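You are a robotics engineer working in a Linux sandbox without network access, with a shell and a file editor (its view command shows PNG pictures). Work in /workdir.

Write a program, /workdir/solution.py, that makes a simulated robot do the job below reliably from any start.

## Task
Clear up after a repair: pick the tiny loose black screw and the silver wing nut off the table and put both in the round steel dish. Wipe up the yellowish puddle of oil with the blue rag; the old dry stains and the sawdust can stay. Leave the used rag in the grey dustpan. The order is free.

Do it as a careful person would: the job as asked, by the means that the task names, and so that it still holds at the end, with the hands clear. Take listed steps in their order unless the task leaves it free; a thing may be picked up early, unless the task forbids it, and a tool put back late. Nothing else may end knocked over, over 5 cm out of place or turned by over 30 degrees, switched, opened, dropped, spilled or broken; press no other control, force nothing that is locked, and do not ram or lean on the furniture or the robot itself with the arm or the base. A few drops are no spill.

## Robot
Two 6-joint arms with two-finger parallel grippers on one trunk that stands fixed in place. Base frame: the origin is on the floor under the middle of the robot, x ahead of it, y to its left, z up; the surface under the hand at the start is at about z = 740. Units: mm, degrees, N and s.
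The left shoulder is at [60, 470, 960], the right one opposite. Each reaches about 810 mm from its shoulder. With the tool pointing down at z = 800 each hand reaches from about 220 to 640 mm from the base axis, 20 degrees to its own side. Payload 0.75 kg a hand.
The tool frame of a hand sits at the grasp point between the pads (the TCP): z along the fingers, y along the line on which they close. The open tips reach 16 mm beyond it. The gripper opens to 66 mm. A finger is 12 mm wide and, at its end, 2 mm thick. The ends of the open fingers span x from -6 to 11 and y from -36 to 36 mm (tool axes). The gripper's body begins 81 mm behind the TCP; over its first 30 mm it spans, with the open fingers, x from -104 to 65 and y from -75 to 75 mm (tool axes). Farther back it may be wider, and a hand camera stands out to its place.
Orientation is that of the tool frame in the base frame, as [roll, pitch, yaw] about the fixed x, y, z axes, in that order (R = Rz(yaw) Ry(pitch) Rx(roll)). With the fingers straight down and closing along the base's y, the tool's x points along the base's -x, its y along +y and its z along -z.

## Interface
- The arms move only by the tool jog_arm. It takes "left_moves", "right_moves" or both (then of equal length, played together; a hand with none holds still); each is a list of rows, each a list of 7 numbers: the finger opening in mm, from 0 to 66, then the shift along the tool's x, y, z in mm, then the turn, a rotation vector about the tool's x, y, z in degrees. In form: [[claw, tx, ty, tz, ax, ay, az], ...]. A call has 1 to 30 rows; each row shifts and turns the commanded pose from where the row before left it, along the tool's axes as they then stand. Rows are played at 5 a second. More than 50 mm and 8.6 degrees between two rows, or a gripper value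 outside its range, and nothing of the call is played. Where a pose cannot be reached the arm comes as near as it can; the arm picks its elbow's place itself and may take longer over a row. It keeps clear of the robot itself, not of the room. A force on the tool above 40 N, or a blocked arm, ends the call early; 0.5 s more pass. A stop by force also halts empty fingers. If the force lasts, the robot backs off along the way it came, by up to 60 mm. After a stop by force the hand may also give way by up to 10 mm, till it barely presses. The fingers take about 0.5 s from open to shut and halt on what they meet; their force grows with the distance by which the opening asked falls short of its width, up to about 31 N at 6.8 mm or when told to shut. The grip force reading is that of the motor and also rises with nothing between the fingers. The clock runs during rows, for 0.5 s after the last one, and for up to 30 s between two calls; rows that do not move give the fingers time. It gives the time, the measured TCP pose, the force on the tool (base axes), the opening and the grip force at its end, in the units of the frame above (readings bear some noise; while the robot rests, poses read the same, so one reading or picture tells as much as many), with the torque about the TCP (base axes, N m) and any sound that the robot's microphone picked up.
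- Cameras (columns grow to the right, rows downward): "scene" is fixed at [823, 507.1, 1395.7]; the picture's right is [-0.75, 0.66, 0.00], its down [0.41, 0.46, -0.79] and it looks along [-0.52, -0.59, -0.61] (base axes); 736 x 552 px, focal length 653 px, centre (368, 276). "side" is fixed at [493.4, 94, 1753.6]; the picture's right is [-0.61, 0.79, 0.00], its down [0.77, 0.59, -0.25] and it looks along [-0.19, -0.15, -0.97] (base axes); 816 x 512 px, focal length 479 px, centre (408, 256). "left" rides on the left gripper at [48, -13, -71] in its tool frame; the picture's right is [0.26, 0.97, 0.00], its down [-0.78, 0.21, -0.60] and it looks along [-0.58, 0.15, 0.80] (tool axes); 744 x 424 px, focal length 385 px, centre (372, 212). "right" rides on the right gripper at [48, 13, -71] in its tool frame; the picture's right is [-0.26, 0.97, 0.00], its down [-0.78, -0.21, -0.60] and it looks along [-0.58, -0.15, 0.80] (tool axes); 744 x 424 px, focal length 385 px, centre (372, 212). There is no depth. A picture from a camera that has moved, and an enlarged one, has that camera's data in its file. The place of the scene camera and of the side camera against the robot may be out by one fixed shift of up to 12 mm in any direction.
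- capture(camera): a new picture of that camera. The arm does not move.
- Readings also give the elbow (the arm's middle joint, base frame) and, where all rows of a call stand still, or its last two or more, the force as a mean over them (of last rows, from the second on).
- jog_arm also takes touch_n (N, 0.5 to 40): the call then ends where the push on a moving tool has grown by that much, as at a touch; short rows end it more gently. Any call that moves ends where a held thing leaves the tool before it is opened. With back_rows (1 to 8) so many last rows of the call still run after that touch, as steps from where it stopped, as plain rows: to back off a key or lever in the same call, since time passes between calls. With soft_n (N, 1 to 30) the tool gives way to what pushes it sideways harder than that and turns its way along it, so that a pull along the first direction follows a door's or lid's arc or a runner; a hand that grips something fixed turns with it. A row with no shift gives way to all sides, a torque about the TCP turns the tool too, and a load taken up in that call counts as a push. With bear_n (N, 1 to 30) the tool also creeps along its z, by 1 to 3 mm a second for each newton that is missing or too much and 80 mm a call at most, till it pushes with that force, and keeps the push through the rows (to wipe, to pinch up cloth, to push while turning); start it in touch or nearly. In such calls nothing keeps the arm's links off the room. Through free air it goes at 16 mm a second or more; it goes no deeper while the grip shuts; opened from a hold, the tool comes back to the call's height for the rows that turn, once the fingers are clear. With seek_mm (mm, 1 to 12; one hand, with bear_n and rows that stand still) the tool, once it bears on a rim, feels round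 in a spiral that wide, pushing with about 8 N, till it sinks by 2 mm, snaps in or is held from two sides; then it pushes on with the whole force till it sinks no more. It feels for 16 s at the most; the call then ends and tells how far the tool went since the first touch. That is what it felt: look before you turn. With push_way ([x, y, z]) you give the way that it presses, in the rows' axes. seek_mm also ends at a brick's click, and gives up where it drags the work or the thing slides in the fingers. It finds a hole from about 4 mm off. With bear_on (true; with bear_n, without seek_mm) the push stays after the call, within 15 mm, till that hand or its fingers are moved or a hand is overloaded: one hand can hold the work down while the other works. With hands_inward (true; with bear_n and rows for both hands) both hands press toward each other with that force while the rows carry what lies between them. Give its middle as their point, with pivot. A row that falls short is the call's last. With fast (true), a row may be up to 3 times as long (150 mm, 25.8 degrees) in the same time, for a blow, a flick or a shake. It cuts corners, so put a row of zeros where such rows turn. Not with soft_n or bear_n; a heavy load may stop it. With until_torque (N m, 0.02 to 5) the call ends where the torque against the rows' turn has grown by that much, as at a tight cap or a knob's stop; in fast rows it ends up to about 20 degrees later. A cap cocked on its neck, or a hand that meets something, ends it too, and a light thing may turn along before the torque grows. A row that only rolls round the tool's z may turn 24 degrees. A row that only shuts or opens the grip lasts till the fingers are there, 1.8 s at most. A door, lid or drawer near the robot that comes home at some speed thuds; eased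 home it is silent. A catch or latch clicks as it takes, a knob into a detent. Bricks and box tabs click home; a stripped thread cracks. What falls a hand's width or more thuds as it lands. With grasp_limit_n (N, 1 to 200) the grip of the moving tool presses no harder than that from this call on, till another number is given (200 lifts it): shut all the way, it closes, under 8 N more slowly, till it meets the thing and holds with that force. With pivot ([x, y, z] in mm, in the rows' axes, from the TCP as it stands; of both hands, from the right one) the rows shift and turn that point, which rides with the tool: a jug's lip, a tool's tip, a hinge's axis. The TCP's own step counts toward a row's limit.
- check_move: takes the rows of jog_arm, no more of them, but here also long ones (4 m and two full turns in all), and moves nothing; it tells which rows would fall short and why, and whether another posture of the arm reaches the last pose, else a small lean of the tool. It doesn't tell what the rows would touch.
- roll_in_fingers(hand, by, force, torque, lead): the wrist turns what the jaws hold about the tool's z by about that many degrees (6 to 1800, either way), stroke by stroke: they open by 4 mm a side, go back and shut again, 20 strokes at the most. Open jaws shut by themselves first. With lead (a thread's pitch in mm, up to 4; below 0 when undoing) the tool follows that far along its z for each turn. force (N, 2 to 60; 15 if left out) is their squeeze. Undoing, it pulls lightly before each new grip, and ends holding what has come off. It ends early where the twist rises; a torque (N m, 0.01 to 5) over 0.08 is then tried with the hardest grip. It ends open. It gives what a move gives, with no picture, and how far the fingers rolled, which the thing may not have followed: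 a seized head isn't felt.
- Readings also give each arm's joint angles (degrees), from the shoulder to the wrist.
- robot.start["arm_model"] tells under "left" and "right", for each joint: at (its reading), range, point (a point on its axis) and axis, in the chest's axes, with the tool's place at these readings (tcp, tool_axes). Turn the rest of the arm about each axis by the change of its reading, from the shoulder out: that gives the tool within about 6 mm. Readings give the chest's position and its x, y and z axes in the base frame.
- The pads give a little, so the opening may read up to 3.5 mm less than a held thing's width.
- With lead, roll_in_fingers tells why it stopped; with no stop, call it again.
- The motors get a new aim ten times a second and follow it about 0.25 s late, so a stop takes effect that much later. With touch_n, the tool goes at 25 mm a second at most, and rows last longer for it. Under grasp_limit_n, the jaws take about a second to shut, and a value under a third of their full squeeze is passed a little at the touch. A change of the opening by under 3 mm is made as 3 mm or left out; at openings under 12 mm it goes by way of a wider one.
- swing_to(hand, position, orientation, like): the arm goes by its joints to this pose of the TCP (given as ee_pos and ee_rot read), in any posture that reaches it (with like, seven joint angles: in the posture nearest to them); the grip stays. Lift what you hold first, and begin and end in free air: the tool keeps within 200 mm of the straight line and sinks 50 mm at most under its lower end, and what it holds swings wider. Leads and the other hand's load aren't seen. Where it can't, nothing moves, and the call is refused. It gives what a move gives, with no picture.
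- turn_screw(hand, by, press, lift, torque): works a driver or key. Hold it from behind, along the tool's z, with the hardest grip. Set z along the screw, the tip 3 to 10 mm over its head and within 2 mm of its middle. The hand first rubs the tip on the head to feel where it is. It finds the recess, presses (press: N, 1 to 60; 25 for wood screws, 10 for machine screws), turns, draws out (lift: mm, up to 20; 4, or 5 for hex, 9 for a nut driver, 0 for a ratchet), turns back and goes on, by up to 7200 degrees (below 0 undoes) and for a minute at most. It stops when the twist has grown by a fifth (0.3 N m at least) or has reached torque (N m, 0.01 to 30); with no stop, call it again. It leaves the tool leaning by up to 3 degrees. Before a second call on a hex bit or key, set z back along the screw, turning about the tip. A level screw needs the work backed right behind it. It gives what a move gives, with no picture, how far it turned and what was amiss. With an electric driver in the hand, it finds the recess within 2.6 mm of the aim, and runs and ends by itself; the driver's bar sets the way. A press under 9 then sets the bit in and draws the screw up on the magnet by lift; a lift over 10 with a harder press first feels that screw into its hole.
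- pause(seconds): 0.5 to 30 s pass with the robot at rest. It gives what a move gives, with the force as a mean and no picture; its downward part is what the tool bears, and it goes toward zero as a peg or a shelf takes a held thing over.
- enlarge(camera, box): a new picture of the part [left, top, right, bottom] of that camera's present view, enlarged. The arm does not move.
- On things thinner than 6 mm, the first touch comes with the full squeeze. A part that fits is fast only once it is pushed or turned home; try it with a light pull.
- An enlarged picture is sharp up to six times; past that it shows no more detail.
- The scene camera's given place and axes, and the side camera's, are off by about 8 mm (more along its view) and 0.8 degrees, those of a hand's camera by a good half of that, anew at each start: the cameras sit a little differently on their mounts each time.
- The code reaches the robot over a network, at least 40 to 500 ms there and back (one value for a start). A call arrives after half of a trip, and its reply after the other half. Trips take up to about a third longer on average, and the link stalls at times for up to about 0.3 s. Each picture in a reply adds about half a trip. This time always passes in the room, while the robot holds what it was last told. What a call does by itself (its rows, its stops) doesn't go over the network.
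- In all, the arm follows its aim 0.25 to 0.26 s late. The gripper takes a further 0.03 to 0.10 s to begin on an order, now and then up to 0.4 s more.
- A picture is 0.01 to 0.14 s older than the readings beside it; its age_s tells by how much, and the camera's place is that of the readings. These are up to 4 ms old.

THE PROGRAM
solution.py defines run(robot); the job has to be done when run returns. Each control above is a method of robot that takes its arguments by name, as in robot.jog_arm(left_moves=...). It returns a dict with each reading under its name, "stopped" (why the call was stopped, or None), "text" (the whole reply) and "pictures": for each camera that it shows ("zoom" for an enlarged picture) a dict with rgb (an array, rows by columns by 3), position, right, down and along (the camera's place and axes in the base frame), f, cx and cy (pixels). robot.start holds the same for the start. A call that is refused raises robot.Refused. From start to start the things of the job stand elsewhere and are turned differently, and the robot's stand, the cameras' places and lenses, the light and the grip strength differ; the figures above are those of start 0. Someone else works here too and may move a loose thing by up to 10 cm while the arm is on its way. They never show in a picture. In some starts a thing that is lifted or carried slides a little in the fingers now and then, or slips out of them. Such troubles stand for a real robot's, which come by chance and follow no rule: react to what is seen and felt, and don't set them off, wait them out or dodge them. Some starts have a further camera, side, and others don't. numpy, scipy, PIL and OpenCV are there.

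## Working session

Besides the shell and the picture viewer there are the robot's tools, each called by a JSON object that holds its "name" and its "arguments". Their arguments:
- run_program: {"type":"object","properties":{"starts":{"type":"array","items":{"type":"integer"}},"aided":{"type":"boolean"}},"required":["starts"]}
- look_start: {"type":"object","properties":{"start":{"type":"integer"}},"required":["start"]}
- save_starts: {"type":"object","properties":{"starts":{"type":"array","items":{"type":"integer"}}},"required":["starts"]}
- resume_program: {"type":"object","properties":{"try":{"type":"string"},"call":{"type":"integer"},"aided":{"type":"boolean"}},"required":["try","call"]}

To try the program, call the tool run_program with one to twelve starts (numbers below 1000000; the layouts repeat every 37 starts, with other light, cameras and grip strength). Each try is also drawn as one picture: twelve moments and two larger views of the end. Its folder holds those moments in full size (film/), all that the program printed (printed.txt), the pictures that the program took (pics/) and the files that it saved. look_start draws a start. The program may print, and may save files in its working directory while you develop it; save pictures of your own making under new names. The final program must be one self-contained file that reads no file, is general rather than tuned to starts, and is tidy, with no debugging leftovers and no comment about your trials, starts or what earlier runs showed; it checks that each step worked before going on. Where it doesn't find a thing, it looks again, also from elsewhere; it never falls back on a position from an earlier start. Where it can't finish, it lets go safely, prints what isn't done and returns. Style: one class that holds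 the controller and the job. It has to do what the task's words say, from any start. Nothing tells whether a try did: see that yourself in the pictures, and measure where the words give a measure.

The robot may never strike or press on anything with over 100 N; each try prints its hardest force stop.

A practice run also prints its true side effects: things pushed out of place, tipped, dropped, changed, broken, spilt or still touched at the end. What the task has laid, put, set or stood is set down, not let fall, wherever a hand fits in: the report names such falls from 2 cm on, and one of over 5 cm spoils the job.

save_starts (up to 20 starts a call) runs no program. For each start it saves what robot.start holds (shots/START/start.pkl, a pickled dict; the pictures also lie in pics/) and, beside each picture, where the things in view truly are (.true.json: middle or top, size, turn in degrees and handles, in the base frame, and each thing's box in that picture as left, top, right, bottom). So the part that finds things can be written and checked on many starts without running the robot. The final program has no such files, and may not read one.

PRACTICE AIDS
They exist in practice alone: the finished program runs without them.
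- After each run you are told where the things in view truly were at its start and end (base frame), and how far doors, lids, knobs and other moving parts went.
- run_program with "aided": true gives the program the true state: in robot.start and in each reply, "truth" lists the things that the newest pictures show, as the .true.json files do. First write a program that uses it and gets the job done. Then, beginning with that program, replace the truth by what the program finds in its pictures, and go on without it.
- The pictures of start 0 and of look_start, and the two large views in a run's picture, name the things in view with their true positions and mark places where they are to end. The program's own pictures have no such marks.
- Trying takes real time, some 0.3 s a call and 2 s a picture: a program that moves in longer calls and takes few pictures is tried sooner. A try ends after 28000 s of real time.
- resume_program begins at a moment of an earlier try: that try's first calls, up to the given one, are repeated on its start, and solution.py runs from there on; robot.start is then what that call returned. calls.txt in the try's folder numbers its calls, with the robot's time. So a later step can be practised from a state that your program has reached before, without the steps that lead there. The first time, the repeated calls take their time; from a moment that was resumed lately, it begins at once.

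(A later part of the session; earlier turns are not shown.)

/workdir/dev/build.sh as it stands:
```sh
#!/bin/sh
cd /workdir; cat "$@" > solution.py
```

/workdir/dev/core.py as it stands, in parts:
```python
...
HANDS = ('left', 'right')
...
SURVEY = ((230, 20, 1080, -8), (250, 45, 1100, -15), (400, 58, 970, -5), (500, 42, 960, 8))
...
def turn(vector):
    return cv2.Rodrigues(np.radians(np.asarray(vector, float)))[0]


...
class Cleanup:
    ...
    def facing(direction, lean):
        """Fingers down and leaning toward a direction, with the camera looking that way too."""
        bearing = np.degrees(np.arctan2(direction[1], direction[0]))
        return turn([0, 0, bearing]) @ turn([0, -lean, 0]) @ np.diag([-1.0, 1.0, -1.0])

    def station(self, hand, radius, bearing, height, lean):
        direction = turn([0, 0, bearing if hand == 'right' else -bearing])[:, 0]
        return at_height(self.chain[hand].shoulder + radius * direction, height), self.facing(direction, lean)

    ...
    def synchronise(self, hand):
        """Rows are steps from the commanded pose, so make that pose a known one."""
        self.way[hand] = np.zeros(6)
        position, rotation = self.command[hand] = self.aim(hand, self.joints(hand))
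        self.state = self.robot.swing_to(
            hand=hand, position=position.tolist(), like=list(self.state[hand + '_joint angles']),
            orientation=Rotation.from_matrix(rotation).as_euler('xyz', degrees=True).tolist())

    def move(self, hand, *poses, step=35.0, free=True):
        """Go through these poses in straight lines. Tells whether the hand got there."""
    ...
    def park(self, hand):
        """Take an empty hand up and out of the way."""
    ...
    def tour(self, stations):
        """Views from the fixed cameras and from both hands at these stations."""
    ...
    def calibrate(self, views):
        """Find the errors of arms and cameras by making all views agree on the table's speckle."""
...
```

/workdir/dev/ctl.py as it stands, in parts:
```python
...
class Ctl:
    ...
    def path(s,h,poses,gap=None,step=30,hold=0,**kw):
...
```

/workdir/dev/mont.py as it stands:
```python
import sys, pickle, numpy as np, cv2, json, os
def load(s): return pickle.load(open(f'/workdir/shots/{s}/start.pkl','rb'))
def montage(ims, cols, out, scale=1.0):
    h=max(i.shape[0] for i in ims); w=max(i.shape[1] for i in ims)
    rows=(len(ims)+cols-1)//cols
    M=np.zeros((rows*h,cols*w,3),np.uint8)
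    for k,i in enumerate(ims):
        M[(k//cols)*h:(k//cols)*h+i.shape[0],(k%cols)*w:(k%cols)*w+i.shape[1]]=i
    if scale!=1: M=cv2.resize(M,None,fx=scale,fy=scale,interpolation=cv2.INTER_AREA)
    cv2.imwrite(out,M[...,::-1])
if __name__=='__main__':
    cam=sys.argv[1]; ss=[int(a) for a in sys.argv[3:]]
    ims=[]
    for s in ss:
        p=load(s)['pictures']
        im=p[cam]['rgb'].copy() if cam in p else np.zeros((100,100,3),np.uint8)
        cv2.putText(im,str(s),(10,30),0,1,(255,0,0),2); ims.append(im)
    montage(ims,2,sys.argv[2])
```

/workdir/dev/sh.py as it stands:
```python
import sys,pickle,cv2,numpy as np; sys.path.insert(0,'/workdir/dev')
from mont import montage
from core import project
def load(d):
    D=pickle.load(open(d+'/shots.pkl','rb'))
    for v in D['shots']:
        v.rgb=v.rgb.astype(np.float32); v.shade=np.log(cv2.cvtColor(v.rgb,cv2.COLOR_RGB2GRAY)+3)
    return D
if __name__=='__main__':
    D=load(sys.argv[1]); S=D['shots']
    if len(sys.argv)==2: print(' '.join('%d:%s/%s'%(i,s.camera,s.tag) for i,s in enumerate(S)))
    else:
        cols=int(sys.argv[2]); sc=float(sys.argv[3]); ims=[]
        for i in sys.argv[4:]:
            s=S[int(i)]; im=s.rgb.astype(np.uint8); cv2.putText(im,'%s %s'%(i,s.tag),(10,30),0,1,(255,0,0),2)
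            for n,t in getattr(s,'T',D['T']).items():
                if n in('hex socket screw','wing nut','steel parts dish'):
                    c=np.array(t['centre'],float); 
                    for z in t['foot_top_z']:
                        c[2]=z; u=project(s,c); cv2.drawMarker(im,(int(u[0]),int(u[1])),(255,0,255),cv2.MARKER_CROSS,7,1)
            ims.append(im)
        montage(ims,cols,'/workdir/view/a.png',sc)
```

```bash
cd /workdir; export OMP_NUM_THREADS=1 OPENBLAS_NUM_THREADS=1; cat runs/012_start2/log.txt | cut -c1-210; python dev/sh.py runs/012_start2
```

```text
  7.8 > tour []
links 42 [774, 1157, 282, 552, 722, 216, 425, 837, 627, 326] res 0.20
left [-0.89 -0.28  0.    2.5   0.37 -1.66 -0.33  0.05 -1.92  0.15 -0.96  0.02] [-3.83 -5.75  2.  ] [141. 141. 139.]
right [-0.12 -0.2  -0.04 -0.18  0.22  0.6   0.35  0.37 -2.97  0.19 -0.52  0.  ] [-1.4   3.57 -0.35] [162. 162. 155.]
scene [ 1.21 -0.39 -0.44 12.75 -5.49  0.88] None [153. 149. 143.]
side [-0.68 -0.12 -0.11  0.04  4.83 -6.61] None [157. 160. 156.]
   fit dish v0.. n10 span104 -> [509.7  17.5 740. ] yaw 0 rest 0 score 0.63 [ 0.41  0.65 -0.01  0.59  0.42  0.59  0.04  0.57  0.6   0.51] next [0.31, 0.2, 0.17] | err [ 2.7 -0.5]  1.1s
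   fit dustpan v0.. n10 span104 -> [332. 340. 740.] yaw 90 rest 0 score 0.52 [ 0.35  0.6   0.34  0.43  0.08  0.    0.    0.01  0.07 -0.01] next [0.33, 0.21] | err [2. 0.]  9.6s
   fit wing nut v0.. n10 span12 -> [372.5 -87.  740. ] yaw 90 rest 0 score 0.48 [ 0.43  0.37 -0.    0.3   0.48  0.4   0.01  0.33  0.48  0.  ] next [0.29, 0.33, 0.29] | err [ 1.5 -1. ]  2.9s
   fit wing nut v10.. n4 span7 -> [372.5 -87.  740. ] yaw 87 rest 0 score 0.36 [0.31 0.4  0.04 0.02] next [] | err [ 1.5 -1. ]  0.1s
   fit screw v0.. n10 span12 -> [ 283.4 -156.3  740. ] yaw -10 rest 0 score 0.66 [ 0.31  0.64  0.    0.01 -0.1   0.    0.66  0.61  0.66  0.  ] next [0.31, 0.3, 0.3] | err [ 1.4 -0.3]  0.9s
   fit screw v14.. n4 span7 -> [ 283.4 -156.9  740. ] yaw -15 rest 0 score 0.51 [ 0.36  0.66  0.01 -0.01] next [] | err [ 1.4 -0.9]  0.0s
   rag v0.. (array([585., 231., 750.]), 24579, 0.0) [597. 237. 751.]
   oil v0.. (971, array([322.,  -3., 740.]))
 65.5 > pick_part ['right', 'wing nut']
 72.0 right -> [373. -87. 836.] err [0.7 2.2 3.1] lean 0 F [2.5, 2.4, 5.3] gap 30.0 
 73.8 right -> [373. -87. 788.] err [-1.1 -0.3 -1.6] lean 0 F [2.2, 3.2, 4.5] gap 30.0 
   fit wing nut v18.. n1 span14 -> [372.  -87.6 740. ] yaw 90 rest 0 score 0.38 [0.38] next [] | err [ 1.  -1.6]  0.1s
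 75.5 right -> [372. -88. 784.] err [-0.9 -2.7 -4.3] lean 1 F [-7.6, -7.6, 3.2] gap 30.0 
 77.1 right -> [372. -88. 758.] err [1.1 1.2 2.3] lean 0 F [-9.8, -12.3, 4.6] gap 30.0 
   fit wing nut v19.. n1 span8 -> [372. -87. 740.] yaw 87 rest 0 score 0.37 [0.37] next [] | err [ 1. -1.]  0.0s
 78.7 right -> [372. -87. 756.] err [1.8 0.9 1.2] lean 1 F [3.9, 2.2, 5.0] gap 30.0 
 80.1 right grip 0 -> 11.6/22.1 [372.9 -87.2 755.5]
 81.6 right -> [372. -87. 781.] err [-1.8 -2.2 -4.5] lean 1 F [5.3, 5.0, -8.1] gap 11.6 
 81.6 > put_in_dish ['right', 'wing nut']
 84.6 right -> [485.  -9. 810.] err [-1.1 -2.2  0.2] lean 12 F [-21.2, -23.0, 1.7] gap 11.6 
 84.6 > has_moved ['dish']
   fit dish v20.. n3 span4 -> [508.   17.5 740. ] yaw 0 rest 0 score 0.49 [0.44 0.54 0.26] next [] | err [ 1.  -0.5]  0.0s
   fit dish v20.. n3 span110 -> [506.2  17.5 740. ] yaw -180 rest 0 score 0.49 [0.47 0.51 0.24] next [] | err [-0.8 -0.5]  0.0s
 89.4 right -> [485.  -9. 772.] err [ 0.9 -0.2 -0.5] lean 12 F [-2.5, -2.8, 3.7] gap 11.9 
 89.4 > has_moved ['dish']
   fit dish v23.. n3 span4 -> [506.2  17.5 740. ] yaw -270 rest 0 score 0.47 [0.49 0.45 0.28] next [] | err [-0.8 -0.5]  0.0s
   fit dish v23.. n3 span110 -> [506.2  17.5 740. ] yaw -270 rest 0 score 0.47 [0.49 0.45 0.28] next [] | err [-0.8 -0.5]  0.0s
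 91.7 right -> [485.  -9. 766.] err [2.7 1.3 4.9] lean 13 F [-3.5, -4.6, 8.5] gap 11.9 
 93.9 right grip 26 -> 25.7/0.1 [488.1  -8.  770.7]
 93.9 > let_go ['right', 'wing nut']
 95.8 right -> [488.  -8. 816.] err [-0.7  0.5  0.9] lean 12 F [-0.5, -1.5, -7.5] gap 25.7 
100.5 > has_moved ['dish']
   fit dish v26.. n4 span4 -> [506.2  17.5 740. ] yaw -270 rest 0 score 0.54 [0.45 0.63 0.22 0.35] next [] | err [-0.8 -0.5]  0.0s
   fit dish v26.. n4 span110 -> [506.1  17.4 740. ] yaw -90 rest 0 score 0.56 [0.48 0.63 0.22 0.3 ] next [] | err [-0.9 -0.6]  0.1s
103.7 > find ['wing nut']
   fit wing nut v30.. n4 span12 -> [489.4 -30.5 747. ] yaw 39 rest 0 score 0.28 [ 0.01 -0.04  0.52  0.03] next [0.21] | err [  2.4 -27.5]  1.8s
   fit wing nut v34.. n4 span7 -> [489.4 -31.7 747. ] yaw 39 rest 0 score 0.23 [-0.01 -0.03  0.47 -0.01] next [] | err [  2.4 -28.7]  0.2s
   fit wing nut v38.. n4 span7 -> [489.7 -31.4 747. ] yaw 39 rest 0 score 0.23 [-0.01 -0.03  0.47 -0.03] next [] | err [  2.7 -28.4]  0.2s
   fit wing nut v42.. n4 span7 -> [488.5 -31.1 747. ] yaw 45 rest 0 score 0.24 [-0.   -0.04  0.48 -0.  ] next [] | err [  1.5 -28.1]  0.1s
109.9 > tour []
   fit wing nut v46.. n10 span12 -> [494.9  -9.6 747. ] yaw 54 rest 0 score 0.47 [ 0.03 -0.01  0.    0.38  0.55  0.14  0.03  0.09  0.07  0.11] next [0.34, 0.31, 0.23] | err [ 7.9 -6.6]  4.1s
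   fit wing nut v56.. n4 span7 -> [486.7 -14.8 747. ] yaw 126 rest 1 score 0.22 [ 0.06 -0.02  0.37 -0.06] next [] | err [ -0.3 -11.8]  0.1s
   fit wing nut v60.. n3 span7 -> [ 668.1 -104.2  740. ] yaw 78 rest 1 score 0.21 [0.01 0.17 0.25] next [] | err [ 181.1 -101.2]  0.1s
   fit wing nut v63.. n3 span7 -> [ 639.3 -170.   740. ] yaw 123 rest 1 score 0.22 [ 0.03  0.41 -0.05] next [] | err [ 152.3 -167. ]  0.1s
161.5 > tour []
   fit wing nut v66.. n10 span12 -> [491.  -12.3 747. ] yaw 39 rest 0 score 0.32 [ 0.03 -0.02  0.    0.   -0.1   0.48  0.   -0.02  0.16  0.1 ] next [0.21, 0.23, 0.22] | err [ 4.  -9.3]  2.9s
   fit wing nut v76.. n4 span7 -> [486.9 -15.8 747. ] yaw 126 rest 1 score 0.22 [ 0.07 -0.05  0.36 -0.03] next [] | err [ -0.1 -12.8]  0.1s
   fit wing nut v80.. n4 span7 -> [588.7 194.8 740. ] yaw 51 rest 1 score 0.27 [ 0.14  0.12 -0.02  0.4 ] next [] | err [101.7 197.8]  0.1s
   fit wing nut v84.. n4 span7 -> [502.2   1.  747. ] yaw 126 rest 1 score 0.23 [-0.01 -0.09  0.35  0.1 ] next [] | err [15.2  4. ]  0.1s
212.6 > pick_part ['right', 'screw']
218.6 right -> [ 283. -157.  836.] err [-1.1  1.5 -0.7] lean 0 F [2.4, 2.1, 5.7] gap 29.7 
220.2 right -> [ 283. -157.  788.] err [1.5 1.9 2.3] lean 0 F [1.6, 3.6, 5.2] gap 29.7 
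   fit screw v88.. n1 span14 -> [ 282.8 -156.3  740. ] yaw -5 rest 0 score 0.68 [0.68] next [] | err [ 0.8 -0.3]  0.0s
221.7 right -> [ 283. -156.  784.] err [-0.8  0.5  0.6] lean 0 F [2.3, 3.3, 5.0] gap 29.7 
223.5 right -> [ 283. -156.  758.] err [-1.2 -2.  -0.8] lean 0 F [-1.4, -0.4, 4.7] gap 29.7 
   fit screw v89.. n1 span8 -> [ 282.8 -156.3  740. ] yaw -10 rest 0 score 0.65 [0.65] next [] | err [ 0.8 -0.3]  0.0s
224.8 right -> [ 283. -156.  758.] err [-1.4 -1.6 -1. ] lean 1 F [-8.2, -10.1, 4.1] gap 29.7 
   fit screw v90.. n1 span8 -> [ 282.8 -156.3  740. ] yaw -10 rest 0 score 0.65 [0.65] next [] | err [ 0.8 -0.3]  0.0s
226.3 right -> [ 283. -156.  758.] err [0.8 2.3 0.8] lean 0 F [-5.2, -9.0, 2.2] gap 29.7 
   fit screw v91.. n1 span8 -> [ 282.8 -156.3  740. ] yaw -15 rest 0 score 0.62 [0.62] next [] | err [ 0.8 -0.3]  0.0s
227.9 right -> [ 283. -156.  756.] err [-0.3  0.7 -0.2] lean 0 F [2.1, 3.5, 5.7] gap 29.7 
229.3 right grip 0 -> 7.3/22.0 [ 282.3 -156.   754.3]
231.0 right -> [ 283. -156.  781.] err [-1.  -1.2 -2.8] lean 0 F [7.5, 10.4, -8.3] gap 7.3 
231.0 > put_in_dish ['right', 'screw']
234.7 right -> [485.  -9. 810.] err [-2.9 -3.6 -1. ] lean 11 F [-22.3, -22.0, 1.4] gap 7.6 
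234.7 > has_moved ['dish']
   fit dish v92.. n3 span4 -> [508.   17.5 740. ] yaw 90 rest 0 score 0.46 [0.43 0.49 0.28] next [] | err [ 1.  -0.5]  0.0s
   fit dish v92.. n3 span110 -> [507.9  15.7 740. ] yaw 270 rest 0 score 0.47 [0.43 0.51 0.26] next [] | err [ 0.9 -2.3]  0.0s
237.8 right -> [485.  -9. 772.] err [1.7 0.6 5.6] lean 12 F [-15.9, -18.0, 8.8] gap 7.6 
237.8 > has_moved ['dish']
   fit dish v95.. n3 span4 -> [506.2  17.5 740. ] yaw 90 rest 0 score 0.47 [0.47 0.46 0.25] next [] | err [-0.8 -0.5]  0.0s
   fit dish v95.. n3 span110 -> [506.2  17.5 740. ] yaw -270 rest 0 score 0.47 [0.47 0.46 0.25] next [] | err [-0.8 -0.5]  0.0s
240.1 right -> [485.  -9. 766.] err [ 2.5  1.9 11. ] lean 13 F [13.7, 13.4, 18.1] gap 7.6 
242.0 right grip 26 -> 26.4/0.2 [488.1  -7.3 777.3]
242.0 > let_go ['right', 'screw']
243.8 right -> [488.  -7. 822.] err [-5.5 -3.   2.1] lean 17 F [16.8, 17.8, -5.8] gap 26.4 
249.6 right -> [ 310. -470. 1080.] err [-19.  -15.1 -30.2] lean 3 F [-5.1, 1.1, -1.8] gap 66.0 FAILED
251.2 > has_moved ['dish']
   fit dish v98.. n4 span4 -> [509.7  17.5 740. ] yaw -90 rest 0 score 0.56 [0.47 0.66 0.2  0.3 ] next [] | err [ 2.7 -0.5]  0.0s
   fit dish v98.. n4 span110 -> [506.1  17.5 740. ] yaw -90 rest 0 score 0.56 [0.48 0.64 0.19 0.29] next [] | err [-0.9 -0.5]  0.1s
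254.4 > find ['screw']
   fit screw v102.. n4 span12 -> [496.4 -41.3 747. ] yaw 110 rest 2 score 0.31 [ 0.   -0.02  0.59  0.03] next [0.29, 0.29, 0.27] | err [  6.4 -40.3]  0.5s
   fit screw v106.. n4 span7 -> [495.8 -39.6 747. ] yaw 115 rest 2 score 0.34 [0.03 0.   0.62 0.06] next [] | err [  5.8 -38.6]  0.0s
   fit screw v110.. n4 span7 -> [490.4  -2.6 747. ] yaw -15 rest 0 score 0.30 [ 0.    0.59 -0.05  0.02] next [] | err [ 0.4 -1.6]  0.0s
   fit screw v114.. n4 span7 -> [498.5  23.6 747. ] yaw 245 rest 2 score 0.27 [-0.03 -0.02  0.02  0.53] next [] | err [ 8.5 24.6]  0.0s
254.4 > tour []
   fit screw v118.. n10 span12 -> [659.  -92.7 740. ] yaw 60 rest 2 score 0.31 [ 0.   -0.15 -0.02  0.    0.29  0.31  0.29  0.3  -0.01  0.25] next [0.37, 0.37, 0.28] | err [169.  -91.7]  1.0s
   fit screw v128.. n3 span7 -> [661.3 -95.  740. ] yaw -15 rest 0 score 0.24 [ 0.37 -0.01  0.11] next [] | err [171.3 -94. ]  0.0s
   fit screw v131.. n4 span7 -> [489.6  -3.2 747. ] yaw -15 rest 1 score 0.32 [ 0.02  0.58  0.05 -0.03] next [] | err [-0.4 -2.2]  0.0s
   fit screw v135.. n4 span7 -> [489.6  -2.9 747. ] yaw -10 rest 1 score 0.33 [ 0.01  0.61  0.06 -0.02] next [] | err [-0.4 -1.9]  0.0s
301.8 > tour []
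   fit screw v139.. n10 span12 -> [489.8  -3.6 747. ] yaw -15 rest 1 score 0.40 [-0.02  0.61  0.    0.    0.08  0.19  0.    0.    0.17  0.15] next [0.38, 0.3, 0.34] | err [-0.2 -2.6]  0.6s
   fit screw v149.. n4 span7 -> [489.8  -3.  747. ] yaw -15 rest 1 score 0.32 [ 0.01  0.59  0.06 -0.01] next [] | err [-0.2 -2. ]  0.0s
   fit screw v153.. n3 span7 -> [ 587.  -301.5  740. ] yaw -10 rest 1 score 0.31 [ 0.62 -0.    0.  ] next [] | err [  97.  -300.5]  0.0s
   fit screw v156.. n4 span7 -> [554.4 143.4 740. ] yaw 330 rest 2 score 0.28 [ 0.29  0.27 -0.    0.01] next [] | err [ 64.4 144.4]  0.0s
353.2 > pick_rag []
359.2 left -> [584. 231. 818.] err [ 0.  -2.7 -1.7] lean 0 F [5.9, -3.3, 4.7] gap 50.2 
360.6 left -> [584. 231. 783.] err [-0.5  1.3 -3.8] lean 0 F [7.3, -3.9, 3.6] gap 50.2 
   rag v160.. (array([587., 232., 750.]), 22770, 0.0) [596. 237. 751.]
363.5 left -> [584. 231. 758.] err [-2.3  1.3  0.2] lean 0 F [-9.0, 5.1, 6.2] gap 50.2 
365.9 left grip 0 -> 2.0/22.1 [582.8 230.7 757.8]
368.1 left -> [584. 231. 858.] err [ 2.7 -2.7 -0.4] lean 1 F [-3.0, 1.8, -8.2] gap 2.0 
368.1 > wipe ['left']
376.7 left -> [322.  -3. 771.] err [-0.3 -0.7  4.9] lean 0 F [2.0, -4.9, 4.6] gap 2.0 
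398.2 left -> [355. -36. 753.] err [ 1.1 -2.3  4.2] lean 1 F [-14.0, 25.9, 4.1] gap 2.0 
   oil v164.. (0, '')
404.8 > put_in_dustpan ['left']
409.5 > has_moved ['dustpan']
   fit dustpan v167.. n3 span8 -> [332. 340. 740.] yaw 90 rest 0 score 0.37 [0.33 0.4  0.2 ] next [] | err [2. 0.]  0.1s
   fit dustpan v167.. n3 span110 -> [332.  339.9 740. ] yaw 90 rest 0 score 0.37 [0.33 0.4  0.19] next [] | err [ 2.  -0.1]  0.2s
416.9 left -> [332. 340. 774.] err [ 1.  -3.9  1.8] lean 1 F [1.6, -2.5, 6.3] gap 2.0 
419.4 left grip 50 -> 50.2/0.1 [333.  337.1 775. ]
419.4 > let_go ['left', 'rag']
421.0 left -> [333. 337. 820.] err [-2.3 -2.1 -4.4] lean 1 F [-2.3, 1.7, -10.0] gap 50.2 
423.9 > find ['rag']
   rag v170.. (array([345., 360., 750.]), 6759, 1.0) [355. 348. 756.]
   oil v174.. (0, '')
cpu 44
0:scene/tour 1:side/tour 2:left/tour 3:left/tour 4:left/tour 5:left/tour 6:right/tour 7:right/tour 8:right/tour 9:right/tour 10:scene/tour 11:side/tour 12:left/tour 13:right/tour 14:scene/tour 15:side/tour 16:left/tour 17:right/tour 18:right/pick_part 19:right/pick_part 20:scene/has_moved 21:side/has_moved 22:left/has_moved 23:scene/has_moved 24:side/has_moved 25:left/has_moved 26:scene/has_moved 27:side/has_moved 28:left/has_moved 29:right/has_moved 30:scene/find 31:side/find 32:left/find 33:right/find 34:scene/find 35:side/find 36:left/find 37:right/find 38:scene/find 39:side/find 40:left/find 41:right/find 42:scene/find 43:side/find 44:left/find 45:right/find 46:scene/tour 47:side/tour 48:left/tour 49:left/tour 50:left/tour 51:left/tour 52:right/tour 53:right/tour 54:right/tour 55:right/tour 56:scene/tour 57:side/tour 58:left/tour 59:right/tour 60:side/tour 61:left/tour 62:right/tour 63:side/tour 64:left/tour 65:right/tour 66:scene/tour 67:side/tour 68:left/tour 69:left/tour 70:left/tour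 71:left/tour 72:right/tour 73:right/tour 74:right/tour 75:right/tour 76:scene/tour 77:side/tour 78:left/tour 79:right/tour 80:scene/tour 81:side/tour 82:left/tour 83:right/tour 84:scene/tour 85:side/tour 86:left/tour 87:right/tour 88:right/pick_part 89:right/pick_part 90:right/pick_part 91:right/pick_part 92:scene/has_moved 93:side/has_moved 94:left/has_moved 95:scene/has_moved 96:side/has_moved 97:left/has_moved 98:scene/has_moved 99:side/has_moved 100:left/has_moved 101:right/has_moved 102:scene/find 103:side/find 104:left/find 105:right/find 106:scene/find 107:side/find 108:left/find 109:right/find 110:scene/find 111:side/find 112:left/find 113:right/find 114:scene/find 115:side/find 116:left/find 117:right/find 118:scene/tour 119:side/tour 120:left/tour 121:left/tour 122:left/tour 123:left/tour 124:right/tour 125:right/tour 126:right/tour 127:right/tour 128:side/tour 129:left/tour 130:right/tour 131:scene/tour 132:side/tour 133:left/tour 134:right/tour 135:scene/tour 136:side/tour 137:left/tour 138:right/tour 139:scene/tour 140:side/tour 141:left/tour 142:left/tour 143:left/tour 144:left/tour 145:right/tour 146:right/tour 147:right/tour 148:right/tour 149:scene/tour 150:side/tour 151:left/tour 152:right/tour 153:side/tour 154:left/tour 155:right/tour 156:scene/tour 157:side/tour 158:left/tour 159:right/tour 160:left/pick_rag 161:scene/pick_rag 162:side/pick_rag 163:right/pick_rag 164:scene/wipe 165:side/wipe 166:right/wipe 167:scene/has_moved 168:side/has_moved 169:right/has_moved 170:scene/find 171:side/find 172:left/find 173:right/find 174:scene/find 175:side/find 176:left/find 177:right/find
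```

```bash
cd /workdir; export OMP_NUM_THREADS=1 OPENBLAS_NUM_THREADS=1; python dev/sh.py runs/012_start2 4 0.5 12 13 16 17 28 29 30 31 32 33 22 25
```

```text
(no output)
```

View /workdir/view/a.png

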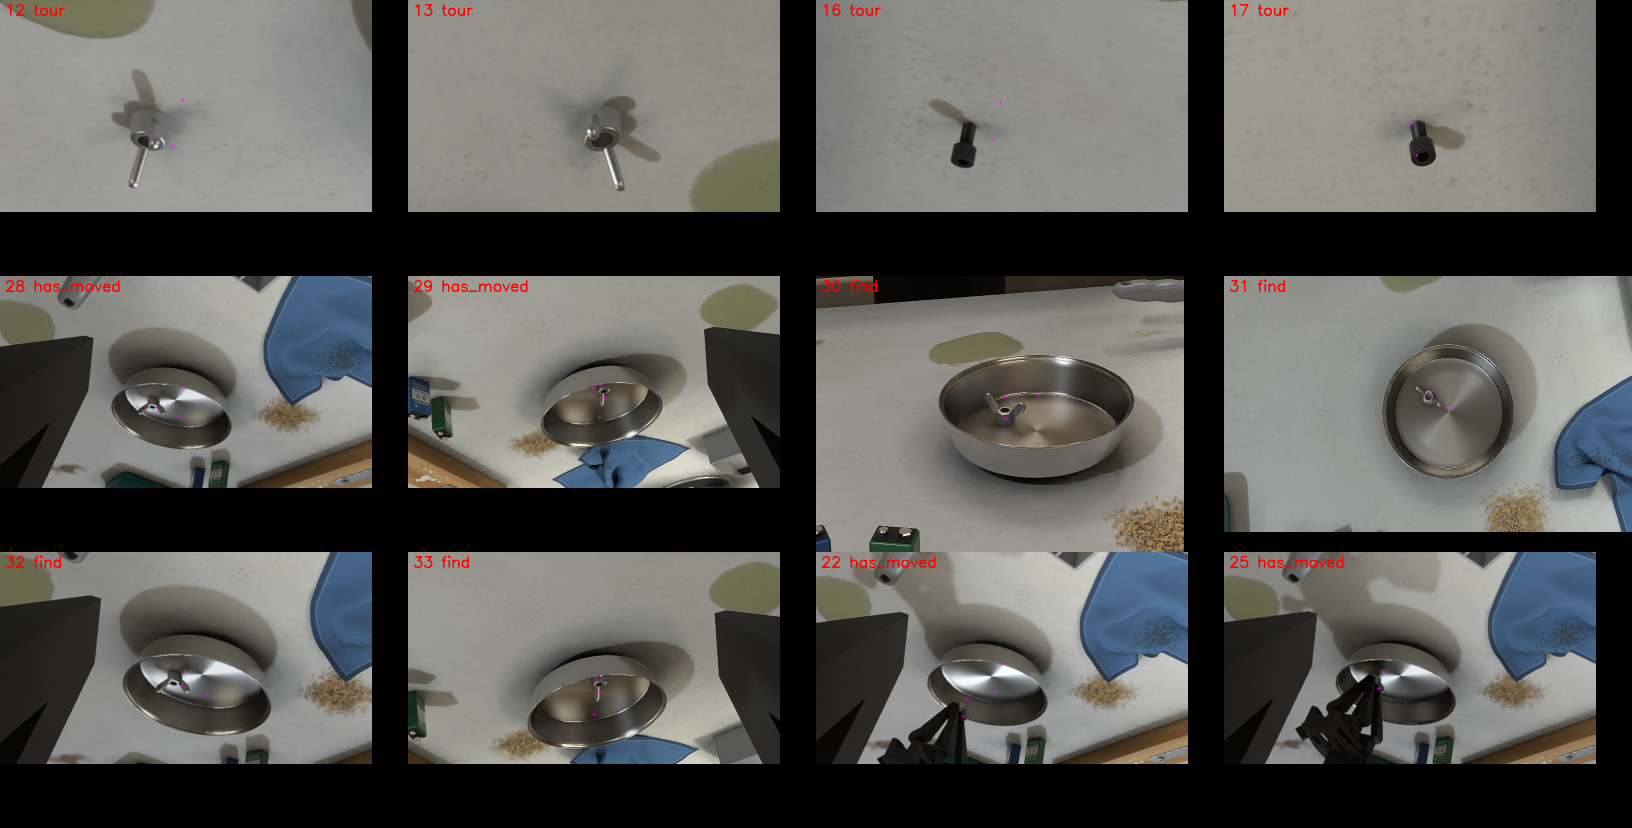

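```bash
cd /workdir; export OMP_NUM_THREADS=1 OPENBLAS_NUM_THREADS=1; python - <<'E'
import sys; sys.path.insert(0,'dev')
from sh import *
for r in('012_start2','012_start0'):
    D=load('runs/'+r); last=None
    for v in D['shots']:
        s=str([(n,v.T[n]['centre'],v.T[n]['foot_top_z'],v.T[n].get('size')) for n in('wing nut','hex socket screw','steel parts dish') if n in v.T])
        if s!=last: print(v.id,s)
        last=s
    print(D['T']['steel parts dish'])
E
cut -c1-200 runs/012_start0/log.txt | grep -v "fit "
```

```text
0 [('wing nut', [371.0, -86.0, 750.0], [740.0, 759.0], [38.0, 12.0, 19.0]), ('hex socket screw', [282.0, -156.0, 748.0], [740.0, 755.0], [8.0, 8.0, 16.0]), ('steel parts dish', [507.0, 18.0, 761.0], [740.0, 782.0], [150.0, 146.0, 42.0])]
20 [('wing nut', [483.0, -9.0, 804.0], [791.0, 817.0], [38.0, 12.0, 19.0]), ('hex socket screw', [282.0, -156.0, 748.0], [740.0, 755.0], [8.0, 8.0, 16.0]), ('steel parts dish', [507.0, 18.0, 761.0], [740.0, 782.0], [150.0, 146.0, 42.0])]
23 [('wing nut', [484.0, -7.0, 765.0], [752.0, 778.0], [38.0, 12.0, 19.0]), ('hex socket screw', [282.0, -156.0, 748.0], [740.0, 755.0], [8.0, 8.0, 16.0]), ('steel parts dish', [507.0, 18.0, 761.0], [740.0, 782.0], [150.0, 146.0, 42.0])]
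26 [('wing nut', [487.0, -3.0, 764.0], [754.0, 773.0], [38.0, 12.0, 19.0]), ('hex socket screw', [282.0, -156.0, 748.0], [740.0, 755.0], [8.0, 8.0, 16.0]), ('steel parts dish', [507.0, 18.0, 761.0], [740.0, 782.0], [150.0, 146.0, 42.0])]
92 [('wing nut', [487.0, -3.0, 764.0], [754.0, 773.0], [38.0, 12.0, 19.0]), ('hex socket screw', [481.0, -10.0, 802.0], [793.0, 810.0], [8.0, 8.0, 16.0]), ('steel parts dish', [507.0, 18.0, 761.0], [740.0, 782.0], [150.0, 146.0, 42.0])]
95 [('wing nut', [488.0, -3.0, 763.0], [754.0, 773.0], [38.0, 12.0, 19.0]), ('hex socket screw', [486.0, -6.0, 770.0], [762.0, 779.0], [8.0, 8.0, 16.0]), ('steel parts dish', [507.0, 18.0, 761.0], [740.0, 782.0], [150.0, 146.0, 42.0])]
98 [('wing nut', [489.0, -2.0, 764.0], [754.0, 773.0], [38.0, 12.0, 19.0]), ('hex socket screw', [490.0, -1.0, 762.0], [754.0, 769.0], [8.0, 8.0, 16.0]), ('steel parts dish', [507.0, 18.0, 761.0], [740.0, 782.0], [150.0, 146.0, 42.0])]
{'name': 'steel parts dish', 'centre': [507.0, 18.0, 761.0], 'size': [150.0, 146.0, 42.0], 'yaw': 18.0, 'tilt': 0, 'foot_top_z': [740.0, 782.0]}
0 [('wing nut', [578.0, -262.0, 750.0], [740.0, 759.0], [38.0, 12.0, 19.0]), ('hex socket screw', [289.0, -319.0, 748.0], [740.0, 755.0], [8.0, 8.0, 16.0]), ('steel parts dish', [620.0, -126.0, 761.0], [740.0, 782.0], [150.0, 146.0, 42.0])]
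21 [('wing nut', [588.0, -144.0, 806.0], [793.0, 818.0], [38.0, 12.0, 19.0]), ('hex socket screw', [289.0, -319.0, 748.0], [740.0, 755.0], [8.0, 8.0, 16.0]), ('steel parts dish', [620.0, -126.0, 761.0], [740.0, 782.0], [150.0, 146.0, 42.0])]
24 [('wing nut', [588.0, -145.0, 764.0], [752.0, 777.0], [38.0, 12.0, 19.0]), ('hex socket screw', [289.0, -319.0, 748.0], [740.0, 755.0], [8.0, 8.0, 16.0]), ('steel parts dish', [620.0, -126.0, 761.0], [740.0, 782.0], [150.0, 146.0, 42.0])]
27 [('wing nut', [591.0, -144.0, 764.0], [754.0, 773.0], [38.0, 12.0, 19.0]), ('hex socket screw', [289.0, -319.0, 748.0], [740.0, 755.0], [8.0, 8.0, 16.0]), ('steel parts dish', [620.0, -126.0, 761.0], [740.0, 782.0], [150.0, 146.0, 42.0])]
93 [('wing nut', [591.0, -144.0, 764.0], [754.0, 773.0], [38.0, 12.0, 19.0]), ('hex socket screw', [589.0, -143.0, 805.0], [796.0, 813.0], [8.0, 8.0, 16.0]), ('steel parts dish', [620.0, -126.0, 761.0], [740.0, 782.0], [150.0, 146.0, 42.0])]
96 [('wing nut', [591.0, -144.0, 763.0], [754.0, 773.0], [38.0, 12.0, 19.0]), ('hex socket screw', [592.0, -144.0, 772.0], [763.0, 780.0], [8.0, 8.0, 16.0]), ('steel parts dish', [620.0, -126.0, 761.0], [740.0, 782.0], [150.0, 146.0, 42.0])]
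99 [('wing nut', [586.0, -136.0, 759.0], [750.0, 769.0], [38.0, 12.0, 19.0]), ('hex socket screw', [570.0, -152.0, 761.0], [753.0, 770.0], [8.0, 8.0, 16.0]), ('steel parts dish', [620.0, -126.0, 761.0], [740.0, 782.0], [150.0, 146.0, 42.0])]
{'name': 'steel parts dish', 'centre': [620.0, -126.0, 761.0], 'size': [150.0, 146.0, 42.0], 'yaw': -108.0, 'tilt': 0, 'foot_top_z': [740.0, 782.0]}
  7.5 > tour []
links 42 [1041, 1205, 217, 537, 694, 306, 577, 912, 661, 294] res 0.30
left [-1.5  -0.24  1.33  4.67 -0.51 -0.54  0.57  1.62  2.67  0.01 -0.55  0.  ] [ 2.05 -1.12 -3.03] [181. 177. 169.]
right [ 1.25  0.1  -0.06 -2.8   0.22  0.4  -0.14 -0.44 -1.62 -0.3  -1.08  0.01] [-4.63 -5.03  8.08] [157. 157. 154.]
scene [ 0.91  0.07  0.62  3.35 -0.6   5.99] None [187. 183. 177.]
side [ 0.46  0.27  0.13  2.64 -9.   -5.2 ] None [157. 163. 164.]
   rag v0.. (array([628.,  83., 750.]), 24300, 0.0) [647.  87. 751.]
   oil v0.. (914, array([ 369., -154.,  740.]))
 63.5 > pick_part ['right', 'wing nut']
 69.2 right -> [ 578. -262.  836.] err [-0.2  0.9  2.4] lean 0 F [6.0, 1.2, 5.2] gap 29.9 
 70.9 right -> [ 578. -262.  788.] err [-0.5 -0.2 -0.9] lean 0 F [1.7, 0.6, 5.4] gap 29.9 
 72.2 right -> [ 577. -261.  784.] err [-0.5  0.2 -1.1] lean 0 F [7.4, 2.1, 4.0] gap 29.9 
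 73.7 right -> [ 577. -261.  758.] err [-1.7 -0.4 -1. ] lean 0 F [-17.6, -6.4, 3.9] gap 29.9 
 74.8 right -> [ 578. -261.  758.] err [-1.1  0.  -0.1] lean 0 F [-25.3, -9.9, 3.4] gap 29.9 
 76.0 right -> [ 577. -261.  756.] err [1.7 0.5 0.8] lean 0 F [-23.9, -9.5, 4.7] gap 29.9 
 77.3 right grip 0 -> 11.6/30.4 [ 580.2 -259.7  756.2]
 78.8 right -> [ 577. -261.  781.] err [-4.2 -1.9 -4. ] lean 1 F [9.0, 4.2, -7.7] gap 11.6 
 78.8 > put_in_dish ['right', 'wing nut']
 81.1 right -> [ 588. -145.  810.] err [-1.   1.2  2.3] lean 9 F [-30.0, -18.2, 0.6] gap 11.6 
 81.1 > has_moved ['dish']
 85.4 right -> [ 588. -145.  772.] err [-0.3  0.7 -0.4] lean 9 F [6.7, 4.1, 7.0] gap 11.6 
 85.4 > has_moved ['dish']
 87.2 right -> [ 588. -145.  766.] err [0.4 1.1 5.4] lean 9 F [-28.0, -15.7, 10.6] gap 11.7 
 88.5 right grip 26 -> 25.7/0.0 [ 589.3 -144.8  769.1]
 88.5 > let_go ['right', 'wing nut']
 90.2 right -> [ 589. -145.  814.] err [1.4 0.2 2.9] lean 9 F [-3.9, -2.8, -9.0] gap 25.7 
 94.5 > has_moved ['dish']
 97.0 > find ['wing nut']
109.4 > tour []
152.6 > tour []
202.7 > pick_part ['right', 'screw']
207.1 right -> [ 289. -320.  836.] err [-0.4  1.   2.7] lean 0 F [2.9, 0.5, 6.4] gap 29.6 
208.8 right -> [ 289. -320.  788.] err [-0.2 -0.5 -0.5] lean 0 F [3.8, 4.2, 6.2] gap 29.6 
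210.1 right -> [ 289. -321.  784.] err [ 0.   0.2 -0.7] lean 0 F [3.1, 3.1, 7.2] gap 29.6 
211.5 right -> [ 289. -321.  758.] err [-0.2 -0.7 -0.2] lean 0 F [3.5, 3.5, 7.3] gap 29.6 
212.7 right -> [ 289. -321.  756.] err [ 0.2 -0.9 -0.5] lean 0 F [5.4, 2.0, 8.3] gap 29.6 
214.0 right grip 0 -> 5.8/31.2 [ 288.5 -319.7  754.8]
215.4 right -> [ 289. -321.  781.] err [-0.7 -0.9 -0.3] lean 0 F [-3.5, -1.7, -11.3] gap 5.6 
215.4 > put_in_dish ['right', 'screw']
219.7 right -> [ 588. -145.  810.] err [-0.6  2.2  0.2] lean 9 F [-31.7, -18.5, 0.9] gap 5.6 
219.7 > has_moved ['dish']
223.0 right -> [ 588. -145.  772.] err [2.4 0.3 5.7] lean 10 F [11.9, 6.9, 9.9] gap 5.6 
223.0 > has_moved ['dish']
225.1 right -> [ 588. -145.  766.] err [ 4.7  1.5 11.8] lean 10 F [-28.4, -17.3, 10.0] gap 5.6 
226.3 right grip 26 -> 25.7/0.5 [ 590.7 -143.1  769.3]
226.3 > let_go ['right', 'screw']
227.9 right -> [ 591. -143.  814.] err [ 1.1 -1.1 -0. ] lean 10 F [-4.6, -3.7, -7.9] gap 25.7 
232.7 > has_moved ['dish']
235.2 > find ['screw']
240.7 > tour []
284.4 > tour []
330.9 > pick_rag []
336.9 left -> [621.  87. 818.] err [-2.1 -1.2  0.9] lean 30 F [6.0, -4.4, 4.5] gap 50.0 
338.2 left -> [621.  87. 783.] err [ 0.   2.7 -3.3] lean 29 F [-23.6, 16.1, 4.8] gap 50.0 
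   rag v163.. (array([635.,  86., 750.]), 20682, 0.0) [647.  87. 751.]
342.5 left -> [621.  87. 758.] err [-2.8 -1.  -2. ] lean 29 F [-22.1, 17.1, 7.9] gap 50.0 
348.4 left grip 0 -> 2.4/7.1 [619.3  83.7 756. ]
350.5 left -> [621.  87. 858.] err [ 0.4  2.7 -1.6] lean 30 F [-2.8, 0.8, -8.7] gap 2.4 
350.5 > hand_over ['left', 'rag']
360.7 left -> [280.   0. 757.] err [-1.4 -5.8  7.3] lean 1 F [-1.1, 1.1, 7.5] gap 2.4 
362.2 left grip 50 -> 49.6/0.1 [278.2  -4.7 760.9]
362.2 > let_go ['left', 'rag']
363.7 left -> [278.  -5. 806.] err [-1.4 -0.6 -1.6] lean 0 F [-0.1, 0.9, -8.6] gap 49.8 
368.6 > find ['rag']
   rag v167.. (array([267.,  -4., 750.]), 10269, 0.0) [274.  -4. 751.]
   oil v171.. (1096, array([ 368., -153.,  740.]))
377.6 > pick_rag []
383.8 right -> [266.  -4. 818.] err [-2.5  0.5 -0.2] lean 0 F [1.8, 4.2, 4.6] gap 49.6 
385.1 right -> [266.  -4. 783.] err [-0.6  0.5  1.3] lean 0 F [1.3, 4.2, 4.8] gap 49.6 
   rag v175.. (array([271.,  -6., 750.]), 10206, 0.0) [274.  -4. 750.]
388.6 right -> [266.  -4. 758.] err [-0.3  0.3  2.9] lean 0 F [2.2, 5.4, 7.1] gap 49.5 
394.6 right grip 0 -> 2.7/8.0 [265.7  -4.4 758.4]
396.7 right -> [266.  -4. 858.] err [-0.9 -0.4 -0.3] lean 0 F [-0.1, -2.9, -9.7] gap 2.7 
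396.7 > wipe ['right']
404.2 right -> [ 368. -153.  771.] err [-1.9 -1.8  0.4] lean 0 F [-0.3, -0.5, 5.4] gap 2.7 
427.2 right -> [ 377. -104.  753.] err [ 3.7 -1.5  5.1] lean 0 F [-12.2, -15.1, 5.7] gap 2.7 
   oil v179.. (0, '')
433.4 > put_in_dustpan ['right']
439.3 > has_moved ['dustpan']
446.2 right -> [336. 162. 775.] err [0.1 0.4 5.5] lean 33 F [-13.6, -28.2, 6.4] gap 2.7 
452.0 right grip 50 -> 50.3/0.0 [336.2 165.2 780.1]
452.0 > let_go ['right', 'rag']
453.6 right -> [336. 165. 825.] err [-1.8 -0.9  1. ] lean 33 F [-2.1, -5.3, -8.3] gap 50.3 
459.3 > find ['rag']
   rag v185.. (array([347., 163., 750.]), 7245, 1.0) [354. 170. 760.]
   oil v189.. (0, '')
cpu 47
```

```bash
cd /workdir; export OMP_NUM_THREADS=1 OPENBLAS_NUM_THREADS=1; cat dev/truth.py; grep -n "" runs/012_start0/calls.txt | sed -n '/33[0-9]\.[0-9]/,+14p' | cut -c1-260 | head -30; python dev/sh.py runs/012_start0 | tr ' ' '\n' | grep -v "scene\|side" | tr '\n' ' '; cat dev/t_survey.py
```

```text
import json,pickle,numpy as np
def load(s): return pickle.load(open(f'/workdir/shots/{s}/start.pkl','rb'))
def truth(s):
    st=load(s); T={}
    for c in st['pictures']:
        for t in json.load(open(f'/workdir/shots/{s}/pics/000_{c}.true.json'))['things']:
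            T.setdefault(t['name']+('_top' if 'top' in t else ''),t)
    return T
280:280 330.9 s jog_arm
281:281 331.1 s enlarge
282:282 331.3 s enlarge
283:283 331.6 s enlarge
284:284 331.8 s enlarge
285:285 336.9 s jog_arm
286:286 338.2 s jog_arm
287:287 338.3 s capture
288:288 340.5 s jog_arm
289:289 340.6 s enlarge
290:290 340.9 s enlarge
291:291 341.1 s enlarge
292:292 342.5 s jog_arm
293:293 348.4 s jog_arm
294:294 350.5 s jog_arm
2:left/tour 3:left/tour 4:left/tour 5:left/tour 6:right/tour 7:right/tour 8:right/tour 9:right/tour 12:left/tour 13:right/tour 16:left/tour 17:right/tour 18:right/pick_part 19:right/pick_part 20:right/pick_part 23:left/has_moved 26:left/has_moved 29:left/has_moved 30:right/has_moved 33:left/find 34:right/find 37:left/find 38:right/find 41:left/find 42:right/find 45:left/find 46:right/find 49:left/tour 50:left/tour 51:left/tour 52:left/tour 53:right/tour 54:right/tour 55:right/tour 56:right/tour 59:left/tour 60:right/tour 63:left/tour 64:right/tour 67:left/tour 68:right/tour 71:left/tour 72:left/tour 73:left/tour 74:left/tour 75:right/tour 76:right/tour 77:right/tour 78:right/tour 81:left/tour 82:right/tour 85:left/tour 86:right/tour 89:left/tour 90:right/tour 91:right/pick_part 92:right/pick_part 95:left/has_moved 98:left/has_moved 101:left/has_moved 102:right/has_moved 105:left/find 106:right/find 109:left/find 110:right/find 113:left/find 114:right/find 117:left/find 118:right/find 121:left/tour 122:left/tour 123:left/tour 124:left/tour 125:right/tour 126:right/tour 127:right/tour 128:right/tour 131:left/tour 132:right/tour 135:left/tour 136:right/tour 139:left/tour 140:right/tour 143:left/tour 144:left/tour 145:left/tour 146:left/tour 147:right/tour 148:right/tour 149:right/tour 150:right/tour 153:left/tour 154:right/tour 157:left/tour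 158:right/tour 161:left/tour 162:right/tour 163:left/pick_rag 166:right/pick_rag 169:left/find 170:right/find 173:left/find 174:right/find 175:right/pick_rag 178:left/pick_rag 181:left/wipe 184:left/has_moved 187:left/find 188:right/find 191:left/find 192:right/find def job(c):
    for h in HANDS: c.synchronise(h)
    for h in HANDS: c.park(h)
    views=c.tour(SURVEY); c.calibrate(views)
```

```bash
cd /workdir; cat > dev/t_lean.py <<'E'
def job(c):
    for h in HANDS: c.synchronise(h)
    for h in HANDS: c.park(h)
    views=c.tour(SURVEY); c.calibrate(views)
    for h in HANDS:
        s=1 if h=='right' else -1
        for st,look,lean in [((250,0,1080),50,30),((250,0,1080),70,15),((250,0,1080),25,25),((250,45,1080),45,30),((250,45,1080),0,25),((250,45,1080),90,20),((430,55,1000),55,25),((430,55,1000),10,20),((430,55,1000),100,20),((560,45,1000),45,30)]:
            p=c.station(h,*st,0)[0]
            c.move(h,(p,c.facing(turn([0,0,s*look])[:,0],lean))); v=c.look(h); v.way=c.way[h].copy()
        c.park(h)
E
dev/build.sh dev/core.py dev/devcls.py dev/t_lean.py
```

```text
(no output)
```

{"name": "run_program", "arguments": {"starts": [3,10,12], "aided": true}}

```text
start 3: the program ran to its end; ended at 94 s after 66 calls; force stops 0; side effects: none; picture: runs/013_start3/film.png
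truly, at the start (base frame, mm): hex socket screw middle [251.0, -250.0, 748.0], turned -19.0 degrees; steel parts dish middle [552.0, -73.0, 761.0], turned -104.0 degrees; wing nut middle [439.0, -81.0, 750.0], turned -86.0 degrees; shop rag middle [597.0, 137.0, 751.0], its own corners [[625.0, 164.0, 741.0], [697.0, 104.0, 741.0], [606.0, 29.0, 765.0], [479.0, 180.0, 741.0]], 54% lying open; dustpan top [320.0, 249.0, 745.0], turned -87.0 degrees; dustpan middle [318.0, 287.0, 772.0], turned -87.0 degrees; lid middle [550.0, 370.0, 899.0], turned -90.0 degrees; paint tin middle [550.0, 370.0, 818.0], turned -90.0 degrees; nine-volt battery middle [660.0, -200.0, 764.0], turned -111.0 degrees
truly, at the end (base frame, mm): hex socket screw middle [251.0, -250.0, 748.0], turned -19.0 degrees; steel parts dish middle [552.0, -73.0, 761.0], turned -104.0 degrees; wing nut middle [439.0, -81.0, 750.0], turned -86.0 degrees; shop rag middle [597.0, 137.0, 751.0], its own corners [[625.0, 164.0, 741.0], [697.0, 104.0, 741.0], [606.0, 29.0, 765.0], [479.0, 180.0, 741.0]], 54% lying open; dustpan top [320.0, 249.0, 745.0], turned -87.0 degrees; lid middle [550.0, 370.0, 899.0], turned -90.0 degrees; paint tin middle [550.0, 370.0, 818.0], turned -90.0 degrees; dustpan middle [318.0, 287.0, 772.0], turned -87.0 degrees; multimeter dial middle [636.0, -390.0, 779.0], turned to -60.0 degrees (shut -60.0, open 60.0)
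truly, parts that move: multimeter dial turns from -60 (shut) to 60 (open) degrees: -60 at the start, -60 to -60 on the way, -60 at the end

start 10: the program ran to its end; ended at 91 s after 66 calls; force stops 0; side effects: none; picture: runs/013_start10/film.png
truly, at the start (base frame, mm): hex socket screw middle [321.0, -179.0, 748.0], turned -50.0 degrees; steel parts dish middle [530.0, 50.0, 761.0], turned -90.0 degrees; wing nut middle [424.0, 23.0, 750.0], turned -145.0 degrees; shop rag middle [597.0, 287.0, 751.0], its own corners [[625.0, 314.0, 741.0], [697.0, 254.0, 741.0], [606.0, 178.0, 765.0], [480.0, 330.0, 741.0]], 54% lying open; dustpan top [327.0, 373.0, 745.0], turned -94.0 degrees; lid middle [550.0, 520.0, 899.0], turned -90.0 degrees; dustpan middle [330.0, 411.0, 772.0], turned -94.0 degrees; paint tin middle [550.0, 520.0, 818.0], turned -90.0 degrees; nine-volt battery middle [650.0, -100.0, 764.0], turned -76.0 degrees; degreaser bottle trigger middle [765.0, 537.0, 965.0], turned to -0.0 degrees (shut 0.0, open 20.0); nine-volt battery middle [660.0, -50.0, 764.0], turned -111.0 degrees; multimeter dial middle [636.0, -240.0, 779.0], turned to -60.0 degrees (shut -60.0, open 60.0); degreaser bottle middle [730.0, 550.0, 875.0], turned 160.0 degrees; multimeter middle [650.0, -240.0, 757.0], turned -90.0 degrees
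truly, at the end (base frame, mm): hex socket screw middle [321.0, -179.0, 748.0], turned -50.0 degrees; steel parts dish middle [530.0, 50.0, 761.0], turned -90.0 degrees; wing nut middle [424.0, 23.0, 750.0], turned -145.0 degrees; shop rag middle [597.0, 287.0, 751.0], its own corners [[625.0, 314.0, 741.0], [697.0, 254.0, 741.0], [606.0, 178.0, 765.0], [480.0, 330.0, 741.0]], 54% lying open; dustpan top [327.0, 373.0, 745.0], turned -94.0 degrees; lid middle [550.0, 520.0, 899.0], turned -90.0 degrees; dustpan middle [330.0, 411.0, 772.0], turned -94.0 degrees; paint tin middle [550.0, 520.0, 818.0], turned -90.0 degrees
truly, parts that move: degreaser bottle trigger turns from 0 (shut) to 20 (open) degrees: -0 at the start, -0 to -0 on the way, -0 at the end; multimeter dial turns from -60 (shut) to 60 (open) degrees: -60 at the start, -60 to -60 on the way, -60 at the end

start 12: the program ran to its end; ended at 124 s after 66 calls; force stops 0; side effects: none; picture: runs/013_start12/film.png
truly, at the start (base frame, mm): hex socket screw middle [360.0, -255.0, 748.0], turned -104.0 degrees; steel parts dish middle [493.0, -60.0, 761.0], turned -16.0 degrees; wing nut middle [369.0, -106.0, 750.0], turned 110.0 degrees; shop rag middle [597.0, 237.0, 751.0], its own corners [[625.0, 264.0, 741.0], [697.0, 204.0, 741.0], [606.0, 128.0, 765.0], [480.0, 280.0, 741.0]], 54% lying open; dustpan top [330.0, 340.0, 745.0], turned 90.0 degrees; dustpan middle [330.0, 302.0, 772.0], turned 90.0 degrees; lid middle [550.0, 470.0, 899.0], turned -90.0 degrees
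truly, at the end (base frame, mm): hex socket screw middle [360.0, -255.0, 748.0], turned -104.0 degrees; steel parts dish middle [493.0, -60.0, 761.0], turned -16.0 degrees; wing nut middle [369.0, -106.0, 750.0], turned 110.0 degrees; shop rag middle [597.0, 237.0, 751.0], its own corners [[625.0, 264.0, 741.0], [697.0, 204.0, 741.0], [606.0, 128.0, 765.0], [480.0, 280.0, 741.0]], 54% lying open; dustpan top [330.0, 340.0, 745.0], turned 90.0 degrees; lid middle [550.0, 470.0, 899.0], turned -90.0 degrees; dustpan middle [330.0, 302.0, 772.0], turned 90.0 degrees; paint tin middle [550.0, 470.0, 818.0], turned -90.0 degrees
truly, parts that move: multimeter dial turns from -60 (shut) to 60 (open) degrees: -60 at the start, -60 to -60 on the way, -60 at the end
```

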